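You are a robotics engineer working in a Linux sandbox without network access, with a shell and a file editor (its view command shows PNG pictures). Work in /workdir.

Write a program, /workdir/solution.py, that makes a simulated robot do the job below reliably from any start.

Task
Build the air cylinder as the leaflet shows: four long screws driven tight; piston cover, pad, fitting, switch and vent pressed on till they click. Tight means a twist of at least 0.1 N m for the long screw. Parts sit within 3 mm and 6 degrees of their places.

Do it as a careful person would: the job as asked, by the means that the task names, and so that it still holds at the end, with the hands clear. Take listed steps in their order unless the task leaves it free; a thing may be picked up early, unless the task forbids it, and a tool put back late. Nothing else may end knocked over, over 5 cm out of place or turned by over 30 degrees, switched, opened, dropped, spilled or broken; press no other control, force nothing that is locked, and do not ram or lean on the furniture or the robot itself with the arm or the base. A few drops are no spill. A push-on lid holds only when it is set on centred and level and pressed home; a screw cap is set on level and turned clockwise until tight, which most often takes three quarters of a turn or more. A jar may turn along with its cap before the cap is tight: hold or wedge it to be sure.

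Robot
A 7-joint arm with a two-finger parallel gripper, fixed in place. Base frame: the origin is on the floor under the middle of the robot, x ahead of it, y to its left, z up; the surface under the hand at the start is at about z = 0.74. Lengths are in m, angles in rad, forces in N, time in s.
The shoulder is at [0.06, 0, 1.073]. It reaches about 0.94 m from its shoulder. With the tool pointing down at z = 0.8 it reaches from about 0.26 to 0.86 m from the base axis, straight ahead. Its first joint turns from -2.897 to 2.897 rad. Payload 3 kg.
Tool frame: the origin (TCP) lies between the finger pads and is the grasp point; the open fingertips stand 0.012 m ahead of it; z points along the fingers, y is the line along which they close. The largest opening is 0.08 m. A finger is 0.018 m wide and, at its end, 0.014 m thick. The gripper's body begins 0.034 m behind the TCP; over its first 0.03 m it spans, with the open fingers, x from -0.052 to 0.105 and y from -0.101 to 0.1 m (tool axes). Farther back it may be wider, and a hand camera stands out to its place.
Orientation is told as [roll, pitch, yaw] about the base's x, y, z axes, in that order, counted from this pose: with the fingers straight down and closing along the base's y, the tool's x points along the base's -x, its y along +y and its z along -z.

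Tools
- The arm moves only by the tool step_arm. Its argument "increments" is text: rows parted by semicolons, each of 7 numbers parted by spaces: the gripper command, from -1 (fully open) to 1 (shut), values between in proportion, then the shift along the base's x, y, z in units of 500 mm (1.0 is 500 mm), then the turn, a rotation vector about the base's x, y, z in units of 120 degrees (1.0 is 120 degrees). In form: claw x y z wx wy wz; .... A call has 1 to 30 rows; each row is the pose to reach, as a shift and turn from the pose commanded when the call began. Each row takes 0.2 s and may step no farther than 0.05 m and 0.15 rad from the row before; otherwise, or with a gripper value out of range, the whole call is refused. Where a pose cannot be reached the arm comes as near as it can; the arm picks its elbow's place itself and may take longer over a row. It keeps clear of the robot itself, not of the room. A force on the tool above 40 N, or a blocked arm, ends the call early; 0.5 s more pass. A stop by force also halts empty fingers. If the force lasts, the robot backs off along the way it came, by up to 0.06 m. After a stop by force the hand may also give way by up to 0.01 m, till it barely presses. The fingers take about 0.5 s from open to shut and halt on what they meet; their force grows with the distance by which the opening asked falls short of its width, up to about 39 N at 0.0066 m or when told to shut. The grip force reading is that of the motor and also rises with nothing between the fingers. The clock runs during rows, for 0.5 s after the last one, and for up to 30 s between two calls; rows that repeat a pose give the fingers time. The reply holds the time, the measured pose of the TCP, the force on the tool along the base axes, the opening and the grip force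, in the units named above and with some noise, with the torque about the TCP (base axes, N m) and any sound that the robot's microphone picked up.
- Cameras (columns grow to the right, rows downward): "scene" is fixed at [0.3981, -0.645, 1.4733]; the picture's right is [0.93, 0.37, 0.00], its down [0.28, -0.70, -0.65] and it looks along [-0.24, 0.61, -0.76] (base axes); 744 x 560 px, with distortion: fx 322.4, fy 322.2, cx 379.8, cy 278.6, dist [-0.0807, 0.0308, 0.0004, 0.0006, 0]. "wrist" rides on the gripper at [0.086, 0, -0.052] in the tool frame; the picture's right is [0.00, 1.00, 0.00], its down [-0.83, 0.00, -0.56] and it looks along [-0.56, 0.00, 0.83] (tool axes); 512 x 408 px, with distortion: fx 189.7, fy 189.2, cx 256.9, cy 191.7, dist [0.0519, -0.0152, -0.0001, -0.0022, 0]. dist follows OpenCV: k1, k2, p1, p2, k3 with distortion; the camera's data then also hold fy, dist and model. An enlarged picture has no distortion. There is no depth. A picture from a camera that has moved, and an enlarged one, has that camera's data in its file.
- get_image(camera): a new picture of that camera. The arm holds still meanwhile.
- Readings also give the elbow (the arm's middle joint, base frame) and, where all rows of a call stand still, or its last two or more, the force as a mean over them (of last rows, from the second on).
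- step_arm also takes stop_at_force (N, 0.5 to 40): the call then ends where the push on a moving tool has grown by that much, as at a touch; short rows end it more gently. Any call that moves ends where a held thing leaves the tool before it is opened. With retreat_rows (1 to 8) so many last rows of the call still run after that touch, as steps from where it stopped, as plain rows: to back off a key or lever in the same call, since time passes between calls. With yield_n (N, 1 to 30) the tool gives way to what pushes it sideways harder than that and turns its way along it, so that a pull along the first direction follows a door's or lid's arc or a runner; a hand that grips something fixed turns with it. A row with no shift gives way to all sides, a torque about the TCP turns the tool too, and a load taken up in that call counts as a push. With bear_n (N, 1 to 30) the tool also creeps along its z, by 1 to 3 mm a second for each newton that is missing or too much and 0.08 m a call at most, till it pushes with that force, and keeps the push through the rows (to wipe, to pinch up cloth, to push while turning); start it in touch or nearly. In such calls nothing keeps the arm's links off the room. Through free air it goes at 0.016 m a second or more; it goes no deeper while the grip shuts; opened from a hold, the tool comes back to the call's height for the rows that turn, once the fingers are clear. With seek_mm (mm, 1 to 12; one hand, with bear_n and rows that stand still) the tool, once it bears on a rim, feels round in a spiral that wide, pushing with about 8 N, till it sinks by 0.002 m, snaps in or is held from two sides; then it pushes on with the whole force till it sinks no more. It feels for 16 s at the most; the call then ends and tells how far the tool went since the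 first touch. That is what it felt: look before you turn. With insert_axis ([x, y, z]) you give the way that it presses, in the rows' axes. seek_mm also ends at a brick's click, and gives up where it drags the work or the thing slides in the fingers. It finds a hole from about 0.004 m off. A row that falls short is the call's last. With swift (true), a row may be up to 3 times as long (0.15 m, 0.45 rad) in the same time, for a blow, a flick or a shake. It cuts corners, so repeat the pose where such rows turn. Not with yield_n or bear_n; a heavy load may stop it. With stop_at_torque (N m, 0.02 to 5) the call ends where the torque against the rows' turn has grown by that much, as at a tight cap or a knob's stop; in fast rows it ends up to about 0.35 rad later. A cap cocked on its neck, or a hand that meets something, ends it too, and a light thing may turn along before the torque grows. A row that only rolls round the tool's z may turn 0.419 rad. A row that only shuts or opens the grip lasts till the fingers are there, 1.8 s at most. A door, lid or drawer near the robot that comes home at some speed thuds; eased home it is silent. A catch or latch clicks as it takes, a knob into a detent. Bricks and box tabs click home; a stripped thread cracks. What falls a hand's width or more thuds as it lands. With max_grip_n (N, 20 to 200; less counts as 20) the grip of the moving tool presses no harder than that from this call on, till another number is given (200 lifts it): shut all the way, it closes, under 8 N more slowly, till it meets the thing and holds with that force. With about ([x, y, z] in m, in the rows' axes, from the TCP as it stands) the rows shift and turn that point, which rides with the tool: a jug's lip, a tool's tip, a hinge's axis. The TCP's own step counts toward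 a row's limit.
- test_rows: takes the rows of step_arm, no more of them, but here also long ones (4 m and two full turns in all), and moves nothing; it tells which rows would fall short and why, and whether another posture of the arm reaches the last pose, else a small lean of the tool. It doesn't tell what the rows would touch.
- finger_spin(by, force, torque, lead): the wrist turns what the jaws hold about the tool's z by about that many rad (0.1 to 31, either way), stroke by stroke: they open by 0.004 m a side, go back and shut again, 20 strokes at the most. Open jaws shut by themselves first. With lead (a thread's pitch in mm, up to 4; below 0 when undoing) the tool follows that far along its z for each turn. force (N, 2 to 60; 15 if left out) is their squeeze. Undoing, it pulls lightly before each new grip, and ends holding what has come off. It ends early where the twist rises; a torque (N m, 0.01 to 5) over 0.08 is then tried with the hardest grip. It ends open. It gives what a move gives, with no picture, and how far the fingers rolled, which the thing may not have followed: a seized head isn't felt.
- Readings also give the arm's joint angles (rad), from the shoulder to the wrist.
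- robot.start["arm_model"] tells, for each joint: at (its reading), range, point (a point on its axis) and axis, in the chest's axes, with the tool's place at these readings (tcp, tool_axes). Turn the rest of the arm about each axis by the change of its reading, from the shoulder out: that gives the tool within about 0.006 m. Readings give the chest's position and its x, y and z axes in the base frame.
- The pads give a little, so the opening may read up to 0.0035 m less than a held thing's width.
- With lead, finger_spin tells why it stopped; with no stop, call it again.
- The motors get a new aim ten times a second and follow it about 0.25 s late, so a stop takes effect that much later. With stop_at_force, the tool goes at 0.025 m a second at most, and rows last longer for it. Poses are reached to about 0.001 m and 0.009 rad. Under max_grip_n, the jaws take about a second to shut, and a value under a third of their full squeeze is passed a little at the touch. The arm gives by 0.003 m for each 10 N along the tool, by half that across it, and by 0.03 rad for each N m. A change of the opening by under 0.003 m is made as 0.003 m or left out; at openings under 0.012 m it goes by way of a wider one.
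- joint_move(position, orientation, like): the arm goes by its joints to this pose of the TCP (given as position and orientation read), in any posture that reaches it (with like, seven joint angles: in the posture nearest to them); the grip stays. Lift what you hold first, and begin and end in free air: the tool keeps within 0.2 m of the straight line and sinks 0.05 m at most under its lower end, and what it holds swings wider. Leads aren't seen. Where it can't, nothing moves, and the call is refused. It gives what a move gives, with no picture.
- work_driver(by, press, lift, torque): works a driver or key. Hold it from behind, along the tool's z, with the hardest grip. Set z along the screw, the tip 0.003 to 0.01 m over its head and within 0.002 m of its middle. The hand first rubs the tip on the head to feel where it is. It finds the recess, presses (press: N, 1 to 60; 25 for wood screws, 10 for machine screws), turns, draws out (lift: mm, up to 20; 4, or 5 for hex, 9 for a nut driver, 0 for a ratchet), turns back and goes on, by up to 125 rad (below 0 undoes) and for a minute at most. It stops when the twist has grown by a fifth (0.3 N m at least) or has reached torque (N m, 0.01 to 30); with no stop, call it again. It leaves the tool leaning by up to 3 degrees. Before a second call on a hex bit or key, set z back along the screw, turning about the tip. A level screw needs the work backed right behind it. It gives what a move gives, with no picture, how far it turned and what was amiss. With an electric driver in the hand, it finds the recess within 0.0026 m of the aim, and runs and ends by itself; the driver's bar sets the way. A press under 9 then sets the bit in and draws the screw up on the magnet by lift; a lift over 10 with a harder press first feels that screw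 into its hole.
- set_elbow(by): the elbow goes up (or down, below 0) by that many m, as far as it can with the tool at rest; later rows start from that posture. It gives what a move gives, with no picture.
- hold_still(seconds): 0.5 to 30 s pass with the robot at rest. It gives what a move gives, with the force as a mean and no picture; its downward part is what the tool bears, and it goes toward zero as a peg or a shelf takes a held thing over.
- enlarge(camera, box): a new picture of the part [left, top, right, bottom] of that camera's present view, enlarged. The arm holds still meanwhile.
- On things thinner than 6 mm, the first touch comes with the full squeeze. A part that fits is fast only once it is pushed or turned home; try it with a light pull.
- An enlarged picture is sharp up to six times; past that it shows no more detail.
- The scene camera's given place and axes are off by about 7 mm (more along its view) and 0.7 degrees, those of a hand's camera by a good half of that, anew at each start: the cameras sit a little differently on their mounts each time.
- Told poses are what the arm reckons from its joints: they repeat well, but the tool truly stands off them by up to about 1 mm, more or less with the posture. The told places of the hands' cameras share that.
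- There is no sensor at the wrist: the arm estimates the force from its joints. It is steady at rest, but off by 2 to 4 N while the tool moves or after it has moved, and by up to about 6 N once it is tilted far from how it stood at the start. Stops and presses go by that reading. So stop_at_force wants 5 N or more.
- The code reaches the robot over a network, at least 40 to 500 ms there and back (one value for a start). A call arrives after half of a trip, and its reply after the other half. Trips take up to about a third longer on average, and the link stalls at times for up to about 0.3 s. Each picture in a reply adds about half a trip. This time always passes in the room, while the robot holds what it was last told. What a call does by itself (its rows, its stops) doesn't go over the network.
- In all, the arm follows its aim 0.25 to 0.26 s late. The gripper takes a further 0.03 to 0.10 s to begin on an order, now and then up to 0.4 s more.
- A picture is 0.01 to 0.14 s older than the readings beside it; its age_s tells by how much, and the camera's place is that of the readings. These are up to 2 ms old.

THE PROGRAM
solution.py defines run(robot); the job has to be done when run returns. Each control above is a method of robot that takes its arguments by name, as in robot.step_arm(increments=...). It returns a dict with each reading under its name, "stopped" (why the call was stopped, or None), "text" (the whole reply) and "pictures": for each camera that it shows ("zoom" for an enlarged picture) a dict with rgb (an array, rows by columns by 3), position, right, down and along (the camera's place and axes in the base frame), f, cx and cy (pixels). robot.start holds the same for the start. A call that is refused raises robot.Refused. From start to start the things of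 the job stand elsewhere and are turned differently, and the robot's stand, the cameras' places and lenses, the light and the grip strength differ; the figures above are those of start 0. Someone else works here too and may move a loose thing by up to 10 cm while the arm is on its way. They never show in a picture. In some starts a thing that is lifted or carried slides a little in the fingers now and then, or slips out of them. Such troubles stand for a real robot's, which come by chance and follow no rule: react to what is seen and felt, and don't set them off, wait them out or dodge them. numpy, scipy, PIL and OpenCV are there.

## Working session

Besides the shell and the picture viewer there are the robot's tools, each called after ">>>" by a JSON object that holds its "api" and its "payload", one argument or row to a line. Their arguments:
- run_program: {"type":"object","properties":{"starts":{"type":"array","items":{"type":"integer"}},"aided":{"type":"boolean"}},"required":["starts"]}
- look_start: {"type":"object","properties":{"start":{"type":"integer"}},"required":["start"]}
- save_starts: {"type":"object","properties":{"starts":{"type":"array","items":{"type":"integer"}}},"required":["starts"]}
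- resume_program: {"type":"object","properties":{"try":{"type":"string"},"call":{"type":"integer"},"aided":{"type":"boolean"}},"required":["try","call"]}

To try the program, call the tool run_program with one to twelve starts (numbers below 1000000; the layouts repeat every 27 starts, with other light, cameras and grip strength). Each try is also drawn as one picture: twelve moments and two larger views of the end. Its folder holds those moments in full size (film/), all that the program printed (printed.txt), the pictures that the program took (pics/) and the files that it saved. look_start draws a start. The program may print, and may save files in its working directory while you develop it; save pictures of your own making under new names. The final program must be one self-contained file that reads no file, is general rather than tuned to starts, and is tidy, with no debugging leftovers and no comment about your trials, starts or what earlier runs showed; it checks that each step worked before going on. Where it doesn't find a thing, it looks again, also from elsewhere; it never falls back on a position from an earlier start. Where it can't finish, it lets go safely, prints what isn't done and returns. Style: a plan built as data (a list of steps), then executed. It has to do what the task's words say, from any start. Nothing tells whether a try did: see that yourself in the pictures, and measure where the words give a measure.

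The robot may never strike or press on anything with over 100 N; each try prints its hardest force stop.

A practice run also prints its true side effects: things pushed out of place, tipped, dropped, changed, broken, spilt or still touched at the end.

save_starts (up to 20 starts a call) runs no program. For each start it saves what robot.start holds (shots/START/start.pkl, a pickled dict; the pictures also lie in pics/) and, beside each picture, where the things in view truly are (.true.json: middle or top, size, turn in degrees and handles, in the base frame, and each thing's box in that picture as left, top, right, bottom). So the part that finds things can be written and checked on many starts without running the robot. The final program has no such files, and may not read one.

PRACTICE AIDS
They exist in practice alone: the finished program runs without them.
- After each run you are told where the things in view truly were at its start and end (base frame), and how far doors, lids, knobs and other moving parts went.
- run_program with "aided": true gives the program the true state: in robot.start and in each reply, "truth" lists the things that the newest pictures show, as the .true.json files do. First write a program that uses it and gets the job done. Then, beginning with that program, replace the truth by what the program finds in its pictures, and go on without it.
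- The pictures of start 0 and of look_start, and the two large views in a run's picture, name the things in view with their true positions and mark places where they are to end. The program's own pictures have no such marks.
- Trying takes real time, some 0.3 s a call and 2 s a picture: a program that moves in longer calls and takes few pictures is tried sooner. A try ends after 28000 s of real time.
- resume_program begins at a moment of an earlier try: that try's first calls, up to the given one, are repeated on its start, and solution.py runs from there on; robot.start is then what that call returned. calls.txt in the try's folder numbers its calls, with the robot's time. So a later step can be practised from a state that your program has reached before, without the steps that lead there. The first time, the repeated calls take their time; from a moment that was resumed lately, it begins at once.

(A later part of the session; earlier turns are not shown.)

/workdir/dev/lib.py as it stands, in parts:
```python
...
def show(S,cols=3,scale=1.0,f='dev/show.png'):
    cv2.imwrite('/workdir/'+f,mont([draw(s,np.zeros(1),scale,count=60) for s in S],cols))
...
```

>>> {"api": "run_program", "payload": {
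  "starts": [253,254,255,256,257,258,259,260,262,263,264,266]
}}

```text
start 253: the program ran to its end; ended at 960 s after 543 calls; force stops 0; side effects: none; picture: runs/043_start253/film.png
truly, at the start (base frame, m): piston rod middle [0.415, 0.609, 0.818], turned 20.0 degrees; piston seal middle [0.388, 0.671, 0.744], turned 162.0 degrees; magnet ring middle [0.238, 0.577, 0.744], turned 90.0 degrees; piston seal middle [0.326, 0.284, 0.744], turned -149.0 degrees; return spring middle [0.284, 0.397, 0.76], turned -4.0 degrees; bumper ring middle [0.21, 0.44, 0.744], turned -49.0 degrees; barrel gasket middle [0.383, 0.355, 0.758], turned -51.0 degrees; cylinder barrel middle [0.686, 0.188, 0.79], turned -152.0 degrees; front cap middle [0.496, 0.164, 0.752], turned -36.0 degrees; rod bush middle [0.791, -0.156, 0.751], turned 143.0 degrees; wiper ring middle [0.542, 0.102, 0.744], turned 27.0 degrees; piston cover middle [0.654, 0.349, 0.744], turned 102.0 degrees; stopper pad middle [0.933, -0.038, 0.751], turned 168.0 degrees; air fitting middle [0.312, 0.629, 0.748], turned 39.0 degrees; vent filter middle [0.235, 0.489, 0.748], turned -104.0 degrees; piston switch middle [0.479, 0.41, 0.775], turned -47.0 degrees
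truly, at the end (base frame, m): barrel gasket middle [0.576, 0.251, 0.776], turned -68.0 degrees; cylinder barrel middle [0.576, 0.251, 0.828], turned -138.0 degrees; front cap middle [0.587, 0.262, 0.884], turned -45.0 degrees; rod bush middle [0.576, 0.251, 0.89], turned 170.0 degrees; wiper ring middle [0.577, 0.251, 0.905], turned 45.0 degrees; stopper pad middle [0.576, 0.251, 0.93], turned 143.0 degrees; air fitting middle [0.613, 0.214, 0.781], turned -120.0 degrees; vent filter middle [0.609, 0.283, 0.906], turned 105.0 degrees; piston switch middle [0.541, 0.286, 0.787], turned 135.0 degrees; long screw middle [0.547, 0.251, 0.833], turned -94.0 degrees; long screw middle [0.576, 0.281, 0.833], turned -18.0 degrees; long screw middle [0.576, 0.221, 0.833], turned -38.0 degrees; long screw middle [0.606, 0.251, 0.833], turned -92.0 degrees; leaflet middle [0.703, 0.521, 0.873], turned -50.0 degrees; electric cross screwdriver middle [0.89, 0.158, 0.899], turned -23.0 degrees; cap rest middle [0.64, 0.081, 0.746], turned -45.0 degrees
The air cylinder is built.

start 254: the program ran to its end; ended at 902 s after 513 calls; force stops 0; side effects: none; picture: runs/043_start254/film.png
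truly, at the start (base frame, m): piston rod middle [0.103, 0.802, 0.818], turned -97.0 degrees; piston seal middle [-0.006, 0.666, 0.744], turned -165.0 degrees; magnet ring middle [0.223, 0.366, 0.744], turned -50.0 degrees; piston seal middle [0.129, 0.636, 0.744], turned 170.0 degrees; return spring middle [0.36, 0.651, 0.76], turned -117.0 degrees; bumper ring middle [0.037, 0.577, 0.744], turned 119.0 degrees; barrel gasket middle [0.201, 0.525, 0.758], turned -16.0 degrees; cylinder barrel middle [0.387, 0.575, 0.79], turned -145.0 degrees; front cap middle [0.365, 0.322, 0.752], turned 75.0 degrees; rod bush middle [0.28, 0.391, 0.751], turned 71.0 degrees; wiper ring middle [0.465, 0.165, 0.744], turned -60.0 degrees; piston cover middle [0.296, 0.756, 0.744], turned -128.0 degrees; stopper pad middle [0.762, 0.127, 0.751], turned -74.0 degrees; air fitting middle [0.118, 0.61, 0.75], turned 169.0 degrees; vent filter middle [0.48, 0.47, 0.748], turned -133.0 degrees; piston switch middle [0.28, 0.603, 0.775], turned -54.0 degrees
truly, at the end (base frame, m): piston rod middle [0.4, 0.428, 0.852], turned -139.0 degrees; barrel gasket middle [0.4, 0.427, 0.776], turned -46.0 degrees; cylinder barrel middle [0.399, 0.427, 0.828], turned -160.0 degrees; front cap middle [0.411, 0.438, 0.884], turned -45.0 degrees; rod bush middle [0.399, 0.428, 0.89], turned 63.0 degrees; wiper ring middle [0.4, 0.428, 0.905], turned -79.0 degrees; stopper pad middle [0.4, 0.428, 0.93], turned -115.0 degrees; air fitting middle [0.436, 0.391, 0.781], turned 44.0 degrees; vent filter middle [0.432, 0.46, 0.906], turned 0.0 degrees; piston switch middle [0.364, 0.463, 0.787], turned -44.0 degrees; long screw middle [0.37, 0.428, 0.833], turned -80.0 degrees; long screw middle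 [0.4, 0.457, 0.833], turned -41.0 degrees; long screw middle [0.429, 0.428, 0.833], turned -126.0 degrees; long screw middle [0.4, 0.398, 0.833], turned -86.0 degrees; electric cross screwdriver middle [0.693, 0.323, 0.899], turned -44.0 degrees; leaflet middle [0.654, 0.634, 0.873], turned -43.0 degrees
While trying to put the fitting in its place: things about the fitting are not where they were.
The air cylinder is built.

start 255: the program ran to its end; ended at 789 s after 519 calls; force stops 0; side effects: none; picture: runs/043_start255/film.png
truly, at the start (base frame, m): piston rod middle [0.214, 0.641, 0.818], turned -28.0 degrees; piston seal middle [0.31, 0.418, 0.744], turned 94.0 degrees; magnet ring middle [0.12, 0.71, 0.744], turned -160.0 degrees; piston seal middle [0.397, 0.743, 0.744], turned 55.0 degrees; return spring middle [0.059, 0.751, 0.76], turned -158.0 degrees; bumper ring middle [0.172, 0.614, 0.744], turned -127.0 degrees; barrel gasket middle [0.252, 0.572, 0.758], turned -35.0 degrees; cylinder barrel middle [0.424, 0.655, 0.79], turned -127.0 degrees; front cap middle [0.603, 0.481, 0.752], turned -102.0 degrees; rod bush middle [0.578, 0.144, 0.751], turned 1.0 degrees; wiper ring middle [0.731, 0.196, 0.744], turned 158.0 degrees; piston cover middle [0.154, 0.542, 0.744], turned 75.0 degrees; stopper pad middle [0.705, 0.098, 0.751], turned -128.0 degrees; air fitting middle [0.103, 0.776, 0.748], turned 82.0 degrees; vent filter middle [0.254, 0.468, 0.748], turned 89.0 degrees; piston switch middle [0.299, 0.676, 0.775], turned -48.0 degrees
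truly, at the end (base frame, m): piston rod middle [0.399, 0.499, 0.852], turned -44.0 degrees; cylinder barrel middle [0.4, 0.498, 0.828], turned -128.0 degrees; front cap middle [0.41, 0.51, 0.884], turned -45.0 degrees; rod bush middle [0.4, 0.499, 0.89], turned 16.0 degrees; wiper ring middle [0.4, 0.499, 0.905], turned -114.0 degrees; stopper pad middle [0.399, 0.499, 0.93], turned -62.0 degrees; air fitting middle [0.436, 0.462, 0.781], turned 35.0 degrees; vent filter middle [0.432, 0.531, 0.906], turned -3.0 degrees; piston switch middle [0.364, 0.534, 0.787], turned 135.0 degrees; long screw middle [0.429, 0.499, 0.833], turned -88.0 degrees; long screw middle [0.4, 0.469, 0.833], turned -39.0 degrees; long screw middle [0.37, 0.499, 0.833], turned -81.0 degrees; electric cross screwdriver middle [0.708, 0.392, 0.899], turned -33.0 degrees; gasket rest middle [0.252, 0.572, 0.748], turned -35.0 degrees; leaflet middle [0.555, 0.783, 0.873], turned -46.0 degrees; cap rest middle [0.463, 0.329, 0.746], turned -45.0 degrees
The air cylinder is built.

start 256: the program ran to its end; ended at 896 s after 497 calls; force stops 0; side effects: none; picture: runs/043_start256/film.png
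truly, at the start (base frame, m): piston rod middle [0.293, 0.468, 0.818], turned 32.0 degrees; piston seal middle [0.537, 0.091, 0.744], turned 116.0 degrees; magnet ring middle [0.207, 0.54, 0.744], turned 31.0 degrees; piston seal middle [0.385, 0.362, 0.744], turned 58.0 degrees; return spring middle [0.219, 0.468, 0.76], turned -128.0 degrees; bumper ring middle [0.254, 0.377, 0.744], turned 121.0 degrees; barrel gasket middle [0.395, 0.246, 0.758], turned -55.0 degrees; cylinder barrel middle [0.67, 0.311, 0.79], turned -172.0 degrees; front cap middle [0.477, 0.171, 0.752], turned -130.0 degrees; rod bush middle [0.774, 0.151, 0.751], turned -40.0 degrees; wiper ring middle [0.84, -0.138, 0.744], turned 92.0 degrees; piston cover middle [0.363, 0.65, 0.744], turned -148.0 degrees; stopper pad middle [0.867, -0.214, 0.751], turned 110.0 degrees; air fitting middle [0.32, 0.594, 0.748], turned -167.0 degrees; vent filter middle [0.344, 0.448, 0.748], turned -139.0 degrees; piston switch middle [0.489, 0.425, 0.775], turned -58.0 degrees
truly, at the end (base frame, m): barrel gasket middle [0.576, 0.251, 0.776], turned -61.0 degrees; cylinder barrel middle [0.576, 0.251, 0.828], turned -139.0 degrees; front cap middle [0.587, 0.262, 0.884], turned -45.0 degrees; rod bush middle [0.577, 0.251, 0.89], turned 111.0 degrees; wiper ring middle [0.577, 0.251, 0.905], turned 68.0 degrees; stopper pad middle [0.577, 0.251, 0.93], turned -98.0 degrees; air fitting middle [0.613, 0.214, 0.781], turned -86.0 degrees; vent filter middle [0.609, 0.283, 0.906], turned 102.0 degrees; piston switch middle [0.541, 0.286, 0.787], turned 135.0 degrees; long screw middle [0.547, 0.251, 0.833], turned -87.0 degrees; long screw middle [0.576, 0.281, 0.833], turned -9.0 degrees; long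 screw middle [0.576, 0.221, 0.833], turned -49.0 degrees; long screw middle [0.606, 0.251, 0.833], turned -101.0 degrees; leaflet middle [0.749, 0.461, 0.873], turned -48.0 degrees; electric cross screwdriver middle [0.832, 0.056, 0.899], turned -42.0 degrees; cap rest middle [0.64, 0.081, 0.746], turned -45.0 degrees
While trying to put the front cap in its place: things about the front cap are not where they were.
The air cylinder is built.

start 257: the program ran to its end; ended at 754 s after 497 calls; force stops 0; side effects: none; picture: runs/043_start257/film.png
truly, at the start (base frame, m): piston rod middle [0.203, 0.438, 0.826], turned 27.0 degrees; piston seal middle [0.463, 0.239, 0.744], turned 120.0 degrees; magnet ring middle [0.399, 0.206, 0.744], turned -163.0 degrees; piston seal middle [0.524, 0.49, 0.744], turned -46.0 degrees; return spring middle [0.469, 0.567, 0.76], turned -111.0 degrees; bumper ring middle [0.407, 0.403, 0.744], turned 55.0 degrees; barrel gasket middle [0.306, 0.362, 0.758], turned -45.0 degrees; cylinder barrel middle [0.568, 0.433, 0.79], turned 25.0 degrees; front cap middle [0.6, 0.232, 0.756], turned -104.0 degrees; rod bush middle [0.807, -0.041, 0.751], turned 119.0 degrees; wiper ring middle [0.664, 0.346, 0.744], turned -120.0 degrees; piston cover middle [0.215, 0.437, 0.744], turned -128.0 degrees; stopper pad middle [0.794, -0.11, 0.751], turned -160.0 degrees; air fitting middle [0.385, 0.32, 0.748], turned 32.0 degrees; vent filter middle [0.358, 0.239, 0.748], turned -95.0 degrees; piston switch middle [0.356, 0.496, 0.775], turned -34.0 degrees
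truly, at the end (base frame, m): barrel gasket middle [0.506, 0.322, 0.776], turned -71.0 degrees; cylinder barrel middle [0.506, 0.322, 0.828], turned 14.0 degrees; front cap middle [0.516, 0.333, 0.884], turned -45.0 degrees; rod bush middle [0.505, 0.322, 0.89], turned 142.0 degrees; wiper ring middle [0.506, 0.322, 0.905], turned -101.0 degrees; stopper pad middle [0.505, 0.322, 0.93], turned -61.0 degrees; air fitting middle [0.542, 0.285, 0.781], turned -117.0 degrees; vent filter middle [0.538, 0.354, 0.906], turned 87.0 degrees; piston switch middle [0.47, 0.357, 0.787], turned -45.0 degrees; long screw middle [0.535, 0.322, 0.833], turned -105.0 degrees; long screw middle [0.506, 0.292, 0.833], turned -38.0 degrees; long screw middle [0.506, 0.351, 0.833], turned -23.0 degrees; long screw middle [0.476, 0.322, 0.833], turned -91.0 degrees; leaflet middle [0.68, 0.57, 0.873], turned -51.0 degrees; electric cross screwdriver middle [0.784, 0.177, 0.899], turned -37.0 degrees; cap rest middle [0.568, 0.15, 0.746], turned -45.0 degrees
While trying to put the seal in its place: things about the seal are not where they were.
The air cylinder is built.

start 258: the program ran to its end; ended at 931 s after 509 calls; force stops 0; side effects: none; picture: runs/043_start258/film.png
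truly, at the start (base frame, m): piston rod middle [0.632, 0.378, 0.818], turned 98.0 degrees; piston seal middle [0.366, 0.365, 0.744], turned 53.0 degrees; magnet ring middle [0.426, 0.193, 0.744], turned -87.0 degrees; piston seal middle [0.324, 0.301, 0.744], turned -124.0 degrees; return spring middle [0.465, 0.545, 0.76], turned 47.0 degrees; bumper ring middle [0.275, 0.446, 0.744], turned 176.0 degrees; barrel gasket middle [0.462, 0.286, 0.758], turned -57.0 degrees; cylinder barrel middle [0.722, 0.281, 0.79], turned 104.0 degrees; front cap middle [0.489, 0.145, 0.752], turned 36.0 degrees; rod bush middle [0.742, -0.001, 0.751], turned -130.0 degrees; wiper ring middle [0.62, 0.084, 0.744], turned -104.0 degrees; piston cover middle [0.54, 0.504, 0.744], turned 106.0 degrees; stopper pad middle [0.738, -0.109, 0.751], turned -102.0 degrees; air fitting middle [0.336, 0.425, 0.748], turned 54.0 degrees; vent filter middle [0.567, 0.38, 0.748], turned -96.0 degrees; piston switch middle [0.506, 0.4, 0.775], turned -45.0 degrees
truly, at the end (base frame, m): piston rod middle [0.611, 0.216, 0.852], turned 80.0 degrees; barrel gasket middle [0.612, 0.215, 0.776], turned -17.0 degrees; cylinder barrel middle [0.612, 0.215, 0.828], turned 96.0 degrees; front cap middle [0.623, 0.226, 0.884], turned -45.0 degrees; rod bush middle [0.612, 0.216, 0.89], turned -75.0 degrees; wiper ring middle [0.612, 0.216, 0.905], turned -110.0 degrees; stopper pad middle [0.611, 0.216, 0.93], turned -63.0 degrees; air fitting middle [0.648, 0.179, 0.781], turned -107.0 degrees; vent filter middle [0.644, 0.248, 0.906], turned -44.0 degrees; piston switch middle [0.576, 0.251, 0.787], turned -45.0 degrees; long screw middle [0.582, 0.216, 0.833], turned -62.0 degrees; long screw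 middle [0.612, 0.245, 0.833], turned -8.0 degrees; long screw middle [0.612, 0.186, 0.833], turned -5.0 degrees; long screw middle [0.641, 0.216, 0.833], turned -63.0 degrees; leaflet middle [0.77, 0.49, 0.873], turned -42.0 degrees; gasket rest middle [0.462, 0.286, 0.748], turned -57.0 degrees
The air cylinder is built.

start 259: the program ran to its end; ended at 1005 s after 577 calls; force stops 0; side effects: none; picture: runs/043_start259/film.png
truly, at the start (base frame, m): piston rod middle [0.183, 0.658, 0.818], turned 30.0 degrees; piston seal middle [0.516, 0.493, 0.744], turned 154.0 degrees; magnet ring middle [0.424, 0.226, 0.744], turned -76.0 degrees; piston seal middle [0.271, 0.77, 0.744], turned 102.0 degrees; return spring middle [0.401, 0.592, 0.76], turned -93.0 degrees; bumper ring middle [0.405, 0.333, 0.744], turned -142.0 degrees; barrel gasket middle [0.371, 0.398, 0.758], turned -39.0 degrees; cylinder barrel middle [0.679, 0.257, 0.79], turned 116.0 degrees; front cap middle [0.632, 0.405, 0.752], turned 16.0 degrees; rod bush middle [0.615, 0.105, 0.751], turned -152.0 degrees; wiper ring middle [0.519, 0.242, 0.744], turned -180.0 degrees; piston cover middle [0.491, 0.57, 0.744], turned 141.0 degrees; stopper pad middle [0.788, -0.037, 0.751], turned 34.0 degrees; air fitting middle [0.147, 0.494, 0.748], turned 85.0 degrees; vent filter middle [0.452, 0.285, 0.748], turned 98.0 degrees; piston switch middle [0.344, 0.498, 0.775], turned -54.0 degrees
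truly, at the end (base frame, m): cylinder barrel middle [0.541, 0.357, 0.828], turned 112.0 degrees; front cap middle [0.552, 0.368, 0.884], turned -45.0 degrees; rod bush middle [0.541, 0.357, 0.89], turned -82.0 degrees; wiper ring middle [0.541, 0.357, 0.905], turned -173.0 degrees; stopper pad middle [0.541, 0.357, 0.93], turned 108.0 degrees; air fitting middle [0.578, 0.32, 0.781], turned -122.0 degrees; vent filter middle [0.574, 0.389, 0.906], turned 105.0 degrees; piston switch middle [0.506, 0.392, 0.787], turned 135.0 degrees; long screw middle [0.541, 0.387, 0.833], turned -23.0 degrees; long screw middle [0.571, 0.357, 0.833], turned -95.0 degrees; long screw middle [0.541, 0.327, 0.833], turned -24.0 degrees; long screw middle [0.511, 0.357, 0.833], turned -97.0 degrees; electric cross screwdriver middle [0.826, 0.225, 0.899], turned -60.0 degrees; leaflet middle [0.671, 0.636, 0.873], turned -47.0 degrees; cap rest middle [0.605, 0.187, 0.746], turned -45.0 degrees; gasket rest middle [0.371, 0.398, 0.748], turned -39.0 degrees
While trying to put the fitting in its place: things about the front cap are not where they were.
While trying to put the fitting in its place: things about the front cap are not where they were.
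While trying to put the fitting in its place: things about the front cap are not where they were.
While trying to put the fitting in its place: things about the front cap are not where they were.
While trying to put the front cap in its place: things about the front cap are not where they were.
The air cylinder is built.

start 260: the program ran to its end; ended at 920 s after 522 calls; force stops 0; side effects: none; picture: runs/043_start260/film.png
truly, at the start (base frame, m): piston rod middle [0.523, 0.578, 0.818], turned 152.0 degrees; piston seal middle [0.666, 0.405, 0.744], turned 73.0 degrees; magnet ring middle [0.395, 0.456, 0.744], turned -155.0 degrees; piston seal middle [0.251, 0.687, 0.744], turned -116.0 degrees; return spring middle [0.512, 0.657, 0.76], turned 63.0 degrees; bumper ring middle [0.342, 0.522, 0.744], turned -110.0 degrees; barrel gasket middle [0.348, 0.382, 0.758], turned -34.0 degrees; cylinder barrel middle [0.593, 0.49, 0.79], turned 53.0 degrees; front cap middle [0.681, 0.231, 0.752], turned 48.0 degrees; rod bush middle [0.504, 0.258, 0.751], turned -39.0 degrees; wiper ring middle [0.721, 0.29, 0.744], turned -172.0 degrees; piston cover middle [0.422, 0.335, 0.744], turned -18.0 degrees; stopper pad middle [0.855, -0.07, 0.751], turned -69.0 degrees; air fitting middle [0.274, 0.448, 0.748], turned 17.0 degrees; vent filter middle [0.672, 0.324, 0.748], turned -43.0 degrees; piston switch middle [0.467, 0.525, 0.775], turned -44.0 degrees
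truly, at the end (base frame, m): barrel gasket middle [0.576, 0.322, 0.776], turned -57.0 degrees; cylinder barrel middle [0.577, 0.322, 0.828], turned 41.0 degrees; front cap middle [0.587, 0.333, 0.884], turned -45.0 degrees; rod bush middle [0.577, 0.322, 0.89], turned -40.0 degrees; wiper ring middle [0.577, 0.322, 0.905], turned -92.0 degrees; stopper pad middle [0.577, 0.322, 0.93], turned 116.0 degrees; air fitting middle [0.613, 0.285, 0.781], turned -104.0 degrees; vent filter middle [0.609, 0.354, 0.906], turned 105.0 degrees; piston switch middle [0.541, 0.357, 0.787], turned -45.0 degrees; long screw middle [0.576, 0.351, 0.833], turned -35.0 degrees; long screw middle [0.606, 0.322, 0.833], turned -90.0 degrees; long screw middle [0.576, 0.292, 0.833], turned -44.0 degrees; long screw middle [0.547, 0.322, 0.833], turned -90.0 degrees; electric cross screwdriver middle [0.817, 0.189, 0.899], turned -38.0 degrees; way bar (green end pushed in: it drives in; red: o middle [0.813, 0.184, 0.849], slid to 0.005 (shut -0.005, open 0.005); leaflet middle [0.774, 0.555, 0.873], turned -52.0 degrees
truly, parts that move: way bar (green end pushed in: it drives in; red: o slides from -5 (shut) to 5 (open) mm: 5 at the start, 5 to 5 on the way, 5 at the end
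The air cylinder is built.

start 262: the program ran to its end; ended at 919 s after 528 calls; force stops 0; side effects: none; picture: runs/043_start262/film.png
truly, at the start (base frame, m): piston rod middle [0.388, 0.412, 0.818], turned 35.0 degrees; piston seal middle [0.283, 0.512, 0.744], turned -11.0 degrees; magnet ring middle [0.563, 0.186, 0.744], turned -42.0 degrees; piston seal middle [0.729, 0.286, 0.744], turned 152.0 degrees; return spring middle [0.365, 0.486, 0.76], turned -65.0 degrees; bumper ring middle [0.325, 0.392, 0.744], turned 71.0 degrees; barrel gasket middle [0.436, 0.362, 0.758], turned -44.0 degrees; cylinder barrel middle [0.794, 0.183, 0.79], turned -149.0 degrees; front cap middle [0.532, 0.236, 0.755], turned 12.0 degrees; rod bush middle [0.657, -0.009, 0.751], turned -128.0 degrees; wiper ring middle [0.568, 0.114, 0.744], turned 142.0 degrees; piston cover middle [0.23, 0.569, 0.744], turned 27.0 degrees; stopper pad middle [0.866, -0.148, 0.751], turned 7.0 degrees; air fitting middle [0.725, 0.435, 0.748], turned 34.0 degrees; vent filter middle [0.658, 0.425, 0.748], turned -101.0 degrees; piston switch middle [0.54, 0.527, 0.775], turned -31.0 degrees
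truly, at the end (base frame, m): barrel gasket middle [0.612, 0.286, 0.776], turned -14.0 degrees; cylinder barrel middle [0.612, 0.286, 0.828], turned -134.0 degrees; front cap middle [0.623, 0.297, 0.884], turned -45.0 degrees; rod bush middle [0.612, 0.286, 0.89], turned -70.0 degrees; wiper ring middle [0.612, 0.286, 0.905], turned 159.0 degrees; stopper pad middle [0.612, 0.286, 0.93], turned -118.0 degrees; air fitting middle [0.648, 0.249, 0.781], turned -91.0 degrees; vent filter middle [0.644, 0.318, 0.906], turned 104.0 degrees; piston switch middle [0.576, 0.322, 0.787], turned -45.0 degrees; long screw middle [0.582, 0.286, 0.833], turned -98.0 degrees; long screw middle [0.612, 0.316, 0.833], turned -25.0 degrees; long screw middle [0.612, 0.257, 0.833], turned -33.0 degrees; long screw middle [0.641, 0.286, 0.833], turned -71.0 degrees; leaflet middle [0.804, 0.526, 0.873], turned -36.0 degrees; electric cross screwdriver middle [0.913, 0.151, 0.899], turned -53.0 degrees; cap rest middle [0.675, 0.117, 0.746], turned -45.0 degrees
While trying to put the vent in its place: things about the vent are not where they were.
The air cylinder is built.

start 263: the program ran to its end; ended at 791 s after 492 calls; force stops 0; side effects: none; picture: runs/043_start263/film.png
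truly, at the start (base frame, m): piston rod middle [0.043, 0.673, 0.818], turned 12.0 degrees; piston seal middle [-0.245, 0.393, 0.744], turned 123.0 degrees; magnet ring middle [-0.021, 0.653, 0.744], turned -88.0 degrees; piston seal middle [-0.108, 0.727, 0.744], turned -62.0 degrees; return spring middle [0.069, 0.571, 0.76], turned 3.0 degrees; bumper ring middle [-0.049, 0.424, 0.744], turned -36.0 degrees; barrel gasket middle [0.093, 0.409, 0.758], turned -4.0 degrees; cylinder barrel middle [0.15, 0.655, 0.79], turned -3.0 degrees; front cap middle [0.229, 0.409, 0.752], turned -104.0 degrees; rod bush middle [0.387, 0.577, 0.751], turned -104.0 degrees; wiper ring middle [0.336, 0.446, 0.744], turned -11.0 degrees; piston cover middle [-0.119, 0.418, 0.744], turned -152.0 degrees; stopper pad middle [0.7, 0.399, 0.751], turned -105.0 degrees; air fitting middle [-0.259, 0.508, 0.748], turned -26.0 degrees; vent filter middle [0.116, 0.56, 0.748], turned 65.0 degrees; piston switch middle [-0.003, 0.547, 0.775], turned 1.0 degrees
truly, at the end (base frame, m): piston rod middle [0.23, 0.535, 0.852], turned -4.0 degrees; barrel gasket middle [0.23, 0.535, 0.776], turned -14.0 degrees; cylinder barrel middle [0.23, 0.535, 0.828], turned -10.0 degrees; front cap middle [0.23, 0.55, 0.884], turned -1.0 degrees; rod bush middle [0.23, 0.535, 0.89], turned -71.0 degrees; wiper ring middle [0.23, 0.535, 0.905], turned 68.0 degrees; stopper pad middle [0.23, 0.535, 0.93], turned -51.0 degrees; air fitting middle [0.282, 0.535, 0.781], turned 60.0 degrees; vent filter middle [0.23, 0.581, 0.906], turned -133.0 degrees; piston switch middle [0.18, 0.535, 0.787], turned 180.0 degrees; long screw middle [0.209, 0.556, 0.833], turned 5.0 degrees; long screw middle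 [0.209, 0.514, 0.833], turned -37.0 degrees; long screw middle [0.251, 0.514, 0.833], turned 10.0 degrees; long screw middle [0.251, 0.556, 0.833], turned -24.0 degrees; leaflet middle [0.226, 0.847, 0.873], turned -2.0 degrees; electric cross screwdriver middle [0.53, 0.663, 0.899], turned -35.0 degrees
While trying to put the seal in its place: things about the seal are not where they were.
While trying to put the seal in its place: things about the seal are not where they were.
The air cylinder is built.

start 264: the program ran to its end; ended at 917 s after 519 calls; force stops 0; side effects: none; picture: runs/043_start264/film.png
truly, at the start (base frame, m): piston rod middle [0.187, 0.349, 0.818], turned 84.0 degrees; piston seal middle [0.233, 0.523, 0.744], turned -163.0 degrees; magnet ring middle [0.281, 0.304, 0.744], turned -120.0 degrees; piston seal middle [0.668, 0.24, 0.744], turned 143.0 degrees; return spring middle [0.454, 0.262, 0.76], turned 67.0 degrees; bumper ring middle [0.546, 0.558, 0.744], turned 2.0 degrees; barrel gasket middle [0.389, 0.191, 0.758], turned -62.0 degrees; cylinder barrel middle [0.523, 0.298, 0.79], turned 93.0 degrees; front cap middle [0.535, 0.104, 0.755], turned 3.0 degrees; rod bush middle [0.728, 0.171, 0.751], turned -96.0 degrees; wiper ring middle [0.762, -0.208, 0.744], turned -88.0 degrees; piston cover middle [0.234, 0.415, 0.744], turned 110.0 degrees; stopper pad middle [0.672, -0.118, 0.751], turned -135.0 degrees; air fitting middle [0.447, 0.456, 0.748], turned -53.0 degrees; vent filter middle [0.328, 0.281, 0.748], turned 104.0 degrees; piston switch middle [0.432, 0.383, 0.775], turned -32.0 degrees
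truly, at the end (base frame, m): piston rod middle [0.576, 0.181, 0.852], turned 29.0 degrees; barrel gasket middle [0.577, 0.18, 0.776], turned -108.0 degrees; cylinder barrel middle [0.576, 0.18, 0.828], turned 60.0 degrees; front cap middle [0.587, 0.191, 0.884], turned -45.0 degrees; rod bush middle [0.576, 0.18, 0.89], turned -63.0 degrees; wiper ring middle [0.576, 0.181, 0.905], turned 50.0 degrees; stopper pad middle [0.576, 0.181, 0.93], turned -153.0 degrees; air fitting middle [0.613, 0.144, 0.781], turned -105.0 degrees; vent filter middle [0.609, 0.213, 0.906], turned 104.0 degrees; piston switch middle [0.541, 0.216, 0.787], turned -45.0 degrees; long screw middle [0.547, 0.18, 0.833], turned -109.0 degrees; long screw middle [0.606, 0.18, 0.833], turned -96.0 degrees; long screw middle [0.576, 0.151, 0.833], turned 10.0 degrees; long screw middle [0.576, 0.21, 0.833], turned -5.0 degrees; leaflet middle [0.763, 0.384, 0.873], turned -36.0 degrees; electric cross screwdriver middle [0.839, 0.005, 0.899], turned -32.0 degrees
While trying to put the seal in its place: things about the seal are not where they were.
While trying to put the front cap in its place: things about the front cap are not where they were.
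While trying to put the front cap in its place: things about the front cap are not where they were.
The air cylinder is built.

start 266: the program ran to its end; ended at 764 s after 506 calls; force stops 0; side effects: none; picture: runs/043_start266/film.png
truly, at the start (base frame, m): piston rod middle [0.243, 0.755, 0.818], turned -130.0 degrees; piston seal middle [0.26, 0.49, 0.744], turned -74.0 degrees; magnet ring middle [0.138, 0.576, 0.744], turned -126.0 degrees; piston seal middle [0.427, 0.591, 0.744], turned 168.0 degrees; return spring middle [0.216, 0.597, 0.76], turned 122.0 degrees; bumper ring middle [0.343, 0.724, 0.744], turned -38.0 degrees; barrel gasket middle [0.167, 0.469, 0.758], turned -45.0 degrees; cylinder barrel middle [0.263, 0.382, 0.79], turned 36.0 degrees; front cap middle [0.368, 0.283, 0.752], turned -153.0 degrees; rod bush middle [0.731, 0.094, 0.751], turned 124.0 degrees; wiper ring middle [0.535, 0.341, 0.744], turned -150.0 degrees; piston cover middle [0.102, 0.508, 0.744], turned -149.0 degrees; stopper pad middle [0.527, 0.164, 0.751], turned 76.0 degrees; air fitting middle [0.523, 0.502, 0.748], turned -62.0 degrees; vent filter middle [0.55, 0.457, 0.748], turned -47.0 degrees; piston switch middle [0.293, 0.612, 0.775], turned -45.0 degrees
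truly, at the end (base frame, m): piston rod middle [0.399, 0.428, 0.852], turned -162.0 degrees; barrel gasket middle [0.4, 0.428, 0.776], turned -77.0 degrees; cylinder barrel middle [0.4, 0.428, 0.828], turned 18.0 degrees; front cap middle [0.411, 0.439, 0.884], turned -45.0 degrees; rod bush middle [0.4, 0.428, 0.89], turned -163.0 degrees; wiper ring middle [0.4, 0.428, 0.905], turned -73.0 degrees; stopper pad middle [0.399, 0.428, 0.93], turned 86.0 degrees; air fitting middle [0.436, 0.391, 0.781], turned -75.0 degrees; vent filter middle [0.432, 0.46, 0.906], turned -6.0 degrees; piston switch middle [0.364, 0.463, 0.787], turned -45.0 degrees; long screw middle [0.429, 0.428, 0.833], turned -105.0 degrees; long screw middle [0.4, 0.457, 0.833], turned -26.0 degrees; long screw middle [0.4, 0.398, 0.833], turned -64.0 degrees; long screw middle [0.37, 0.428, 0.833], turned -85.0 degrees; leaflet middle [0.619, 0.658, 0.873], turned -49.0 degrees; electric cross screwdriver middle [0.709, 0.293, 0.899], turned -19.0 degrees
While trying to put the seal in its place: things about the seal are not where they were.
While trying to put the front cap in its place: the front cap has gone astray.
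The air cylinder is built.
```

View /workdir/runs/043_start259/film.png

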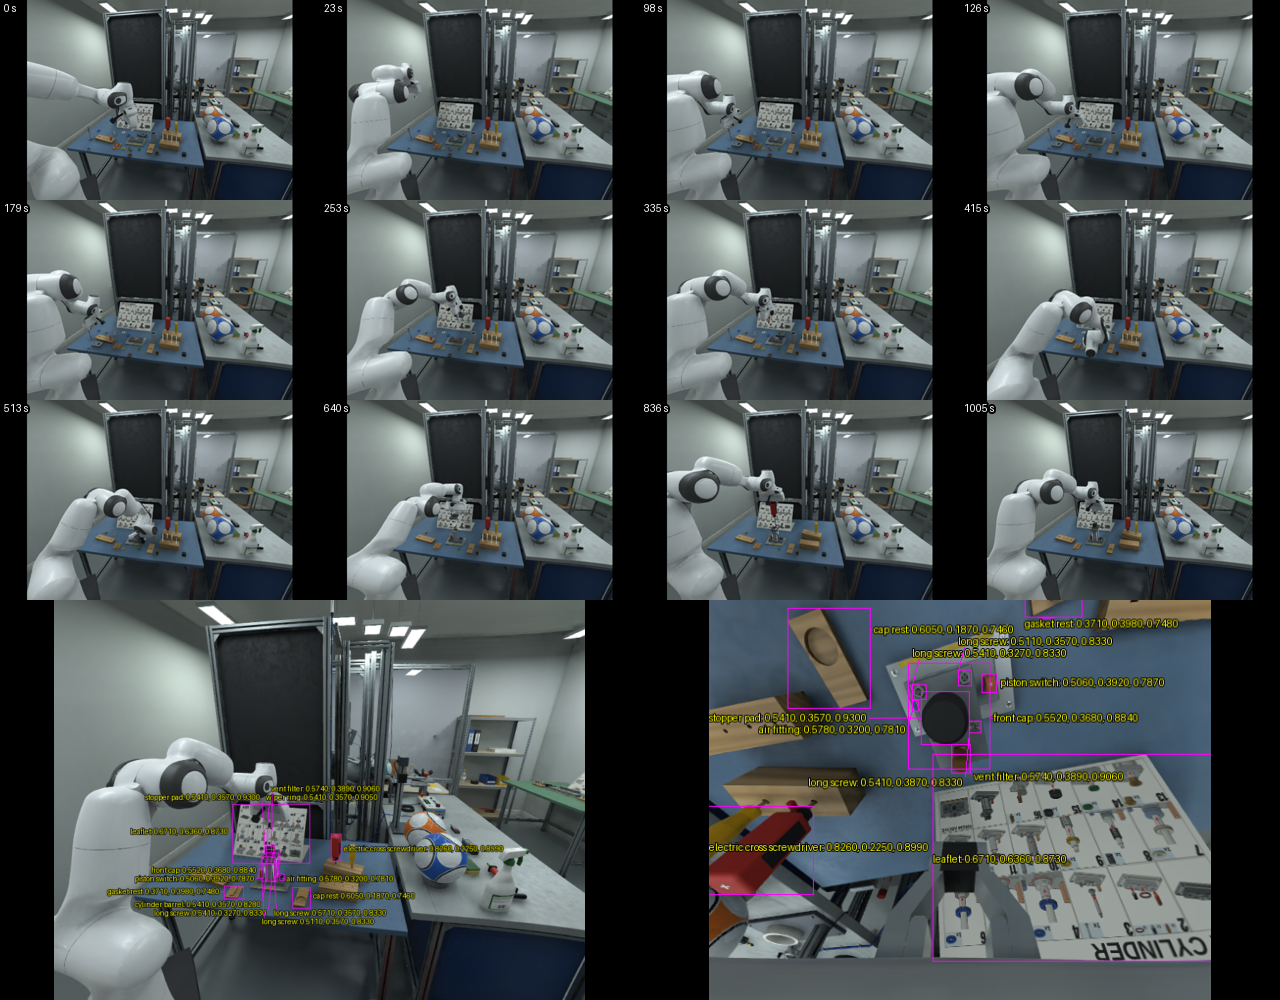

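```bash
cd /workdir; cp solution.py dev/final_043.py; cp -r dev/src dev/src_bak7; ls runs/043_start259 runs/043_start259/film; ls runs/043_start259/pics | wc -l; sed -n 30,130p runs/043_start259/calls.txt | cut -c1-140; cat dev/h.py; cat dev/mk.sh
```

```text
runs/043_start259:
calls.txt
film
film.png
pics
printed.txt
solution.py

runs/043_start259/film:
00_0s.png
01_23s.png
02_98s.png
03_126s.png
04_179s.png
05_253s.png
06_335s.png
07_415s.png
08_513s.png
09_640s.png
10_836s.png
11_1005s.png
290
30 71.2 s step_arm
31 73.2 s step_arm
32 74.8 s step_arm
33 76.2 s step_arm
34 76.2 s enlarge
35 97.8 s step_arm
36 99.6 s joint_move
37 99.7 s enlarge
38 101.7 s step_arm
39 101.8 s enlarge
40 103.3 s step_arm
41 104.7 s step_arm
42 105.7 s step_arm
43 107.9 s step_arm
44 111.3 s joint_move
45 113.0 s step_arm
46 114.9 s step_arm
47 115.7 s step_arm
48 117.1 s step_arm
49 118.5 s step_arm
50 118.6 s enlarge
51 123.2 s step_arm
52 125.7 s joint_move
53 125.8 s enlarge
54 128.0 s step_arm
55 128.1 s enlarge
56 129.4 s step_arm
57 130.4 s step_arm
58 131.9 s step_arm
59 134.1 s step_arm
60 135.6 s joint_move
61 137.1 s step_arm
62 137.2 s enlarge
63 138.9 s step_arm
64 139.0 s enlarge
65 140.1 s step_arm
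66 141.1 s step_arm
67 142.1 s step_arm
68 143.5 s step_arm
69 143.6 s enlarge
70 160.2 s step_arm
71 162.5 s joint_move
72 162.6 s enlarge
73 179.4 s joint_move
74 179.5 s enlarge
75 182.2 s step_arm
76 182.2 s enlarge
77 200.5 s step_arm
78 202.0 s joint_move
79 202.1 s enlarge
80 219.6 s joint_move
81 219.7 s enlarge
82 237.7 s step_arm
83 237.8 s enlarge
84 240.6 s step_arm
85 240.7 s enlarge
86 242.5 s step_arm
87 243.9 s step_arm
88 245.4 s step_arm
89 247.7 s step_arm
90 248.5 s step_arm
91 253.2 s joint_move
92 254.9 s step_arm
93 257.0 s step_arm
94 258.0 s step_arm
95 259.4 s step_arm
96 260.9 s step_arm
97 260.9 s enlarge
98 265.2 s step_arm
99 269.0 s joint_move
100 272.8 s joint_move
101 274.0 s step_arm
102 274.1 s enlarge
103 276.1 s step_arm
104 276.2 s enlarge
105 278.1 s step_arm
106 279.7 s step_arm
107 280.7 s step_arm
108 282.9 s step_arm
109 283.8 s step_arm
110 292.3 s joint_move
111 294.1 s step_arm
112 294.2 s enlarge
113 296.8 s step_arm
114 296.9 s enlarge
115 298.8 s step_arm
116 299.9 s step_arm
117 301.3 s step_arm
118 302.3 s step_arm
119 303.7 s step_arm
120 303.8 s enlarge
121 305.9 s step_arm
122 309.7 s joint_move
123 311.1 s step_arm
124 312.8 s step_arm
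125 313.5 s step_arm
126 314.3 s step_arm
127 315.1 s step_arm
128 315.9 s step_arm
129 317.5 s step_arm
130 318.8 s step_arm


# ---------------------------------------------------------------- DEV HARNESS
import pickle, os, json, time, traceback
CFG = json.load(open('/workdir/dev/cfg.json'))
KINDS = {k.name: k for k in list(globals().values()) if isinstance(k, Kind)}
TIMES = {}; LOG = []; PICS = [0]; CLOCK = [0.0]; CALLS = [0]
def fmt(v):
    if isinstance(v, str) or v is None: return str(v)
    a = np.asarray(v, float)
    return '%.2f' % a if a.ndim == 0 else '[' + ' '.join('%.2f' % x for x in a.ravel()) + ']'
def log(s):
    with open('log.txt', 'a') as f: f.write('%6.1f %s\n' % (CLOCK[0], s))
def NOTE(*a, view=None, things=(), quiet=False, **k):
    tag = ''
    if view is not None:
        PICS[0] += 1; tag = ' #%d' % PICS[0]
        pickle.dump(dict(rgb=view.rgb, f=view.f, c=view.centre + 0.5, camera=view.camera, tool=view.tool, hand=view.hand.kind.shape.solids[0].centre, bench=view.bench,
                         opening=JOB[0].arm.opening, things=[(t.kind.name, t.pose) for t in things], all=[(t.kind.name, t.pose) for t in JOB[0].pilot.things], tag=' '.join(map(str, a))), open('v%03d.pkl' % PICS[0], 'wb'))
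    log(' '.join(map(str, a)) + ' ' + ' '.join(f'{n}={fmt(v)}' for n, v in k.items()) + tag)
JOB = [None]
class Tap:
    def __init__(s, robot, start): s.robot, s.start, s.Refused, s.last = robot, start, robot.Refused, robot.start
    def __getattr__(s, n):
        f = getattr(s.robot, n)
        def call(**k):
            t0 = time.time()
            try: r = f(**k); TIMES[n] = np.add(TIMES.get(n, 0), [1, time.time() - t0])
            except s.Refused as e:
                log(f'   REFUSED {n}: {e}'); raise
            CLOCK[0] = r.get('clock', CLOCK[0]); CALLS[0] += 1
            if 'position' in r: s.last = r
            extra = [x for x in r if x not in ('clock', 'position', 'orientation', 'ft_force', 'moment', 'gripper_width', 'grip_force', 'joint angles', 'elbow', 'chest position', 'chest axes', 'stopped', 'text', 'pictures', 'truth', 'mean force') and not x.startswith(('joints allow', 'stopped in', 'stops so far'))]
            if r.get('stopped') or (extra and n != 'enlarge'): log(f'   {n}: stopped={str(r.get("stopped"))[:60]} F={fmt(r.get("ft_force", 0))} ' + ' '.join(f'{x}={r[x]}' for x in extra))
            with open('replies.txt', 'a') as g: g.write(f'--- {CALLS[0]} {n} ' + ' '.join(f'{a}={b}' for a, b in k.items() if a != 'increments') + '\n' + r.get('text', '') + '\n')
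            return r
        return call
def pack(t): return (t.kind.name, t.pose)
def save_state(job, name, index):
    sv, cam = job.surveyor, job.surveyor.camera
    start = dict(job.arm.robot.start); load = None
    if job.pilot.load:
        k = job.hand.taken; g = k.grasp
        load = dict(load=pack(job.pilot.load), thing=pack(k.thing), grip=k.thing.kind.grips.index(g.grip), g=(g.tool, g.hold, g.cost), pick=vars(k.pick), place=vars(k.place))
    pickle.dump(dict(start=start, index=index, calls=CALLS[0], things=[pack(t) for t in sv.things], built=[sv.things.index(t) for t in sv.built], load=load, home=job.racked_driver.pose if job.racked_driver else None, fallen=[k.name for k in sv.fallen], outline=sv.outline,
                     told_mount=cam.told_mount, error=cam.error, bench=cam.bench, offset=job.arm.offset, claw=job.arm.claw), open(f'state{index:02d}.pkl', 'wb'))
    log(f'== STATE {index} call {CALLS[0]} real {time.time() - T0:.0f}: {name}')
def load_state(robot, path):
    d = pickle.load(open(path, 'rb')); job = Job(Tap(robot, d['start'])); sv, cam = job.surveyor, job.surveyor.camera
    un = lambda a: Thing(KINDS[a[0]], a[1])
    sv.things.extend(un(a) for a in d['things']); sv.built.extend(sv.things[i] for i in d['built']); sv.fixture = sv.built[0]
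    cam.told_mount, cam.error, cam.bench, job.arm.offset, job.arm.claw = d['told_mount'], d['error'], d['bench'], d['offset'], d['claw']
    job.racked_driver = Thing(DRIVER, d['home']) if d.get('home') is not None and all(t.tumbled for t in sv.loose(DRIVER)) else sv.loose(DRIVER)[0]
    sv.fallen.update(KINDS[k] for k in d.get('fallen', []))
    sv.outline = d['outline'] if 'outline' in d else apply(sv.fixture.pose, [[-.6,-.19,0],[.6,-.19,0],[.6,.41,0],[-.6,.41,0]])[:, :2].astype(np.float32)
    if d.get('load'):
        L = d['load']; job.pilot.load = un(L['load']); th = un(L['thing'])
        job.hand.taken = Transfer(th, Grasp(th.kind.grips[L['grip']], *L['g']), Stance(**L['pick']), Stance(**L['place'])); job.pilot.grip = job.hand.taken.grasp.grip
    CALLS[0] = d['calls']
    if 'position' in robot.start: job.arm.read(robot.start)
    else: job.arm.read(job.arm.robot.hold_still(seconds=0.5))
    return job, d['index']
T0 = time.time()
def run(robot):
    try:
        if CFG.get('resume'):
            job, first = load_state(robot, CFG['resume']); first = CFG.get('first', first)
        else:
            job, first = Job(Tap(robot, robot.start)), 0
        JOB[0] = job
        if CFG.get('exec'): exec(open(CFG['exec']).read(), {**globals(), 'job': job})
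        last = min(len(PLAN), CFG.get('until', 99))
        for index, step in list(enumerate(PLAN))[first:last]:
            if index: save_state(job, step, index)
            job.do(step)
            if not index: log('found: ' + ', '.join(t.kind.name for t in job.surveyor.things))
        save_state(job, 'end', max(first, last))
        job.finish()
    except Exception:
        log(traceback.format_exc()); print('EXC', traceback.format_exc()[-300:])
    print('real %.0f s' % (time.time() - T0), {k: v.round().tolist() for k, v in TIMES.items()}, 'cpu %.0f' % time.process_time())
#!/bin/sh
# usage: dev/mk.sh '{"resume":..., "until":..}'
cd /workdir; echo "${1:-{\}}" > dev/cfg.json; cat dev/src/*.py dev/h.py > solution.py; python3 -c "import ast;ast.parse(open('solution.py').read())"; cat dev/cfg.json
```

```bash
cd /workdir; ls runs/043_start259/pics | sed -n 30,90p | tr '\n' ' '; python3 - <<'E'
import glob,cv2,numpy as np
fs=sorted(glob.glob('/workdir/runs/043_start259/pics/*.png'))
print(len(fs))
sel=fs[18:34]
ims=[]
for f in sel:
    im=cv2.resize(cv2.imread(f),(400,319)); cv2.putText(im,f.split('/')[-1],(4,16),0,0.55,(0,255,255),1); ims.append(im)
while len(ims)%4: ims.append(0*ims[0])
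cv2.imwrite('/workdir/dev/show.png',np.vstack([np.hstack(ims[i:i+4]) for i in range(0,len(ims),4)]))
E
```

```text
042_zoom.png 046_zoom.json 046_zoom.png 048_zoom.json 048_zoom.png 062_zoom.json 062_zoom.png 066_zoom.json 066_zoom.png 068_zoom.json 068_zoom.png 076_zoom.json 076_zoom.png 078_zoom.json 078_zoom.png 084_zoom.json 084_zoom.png 088_zoom.json 088_zoom.png 091_zoom.json 091_zoom.png 093_zoom.json 093_zoom.png 097_zoom.json 097_zoom.png 100_zoom.json 100_zoom.png 103_zoom.json 103_zoom.png 105_zoom.json 105_zoom.png 118_zoom.json 118_zoom.png 124_zoom.json 124_zoom.png 126_zoom.json 126_zoom.png 135_zoom.json 135_zoom.png 137_zoom.json 137_zoom.png 144_zoom.json 144_zoom.png 157_zoom.json 157_zoom.png 159_zoom.json 159_zoom.png 167_zoom.json 167_zoom.png 169_zoom.json 169_zoom.png 174_zoom.json 174_zoom.png 186_zoom.json 186_zoom.png 188_zoom.json 188_zoom.png 195_zoom.json 195_zoom.png 198_zoom.json 198_zoom.png 145
```

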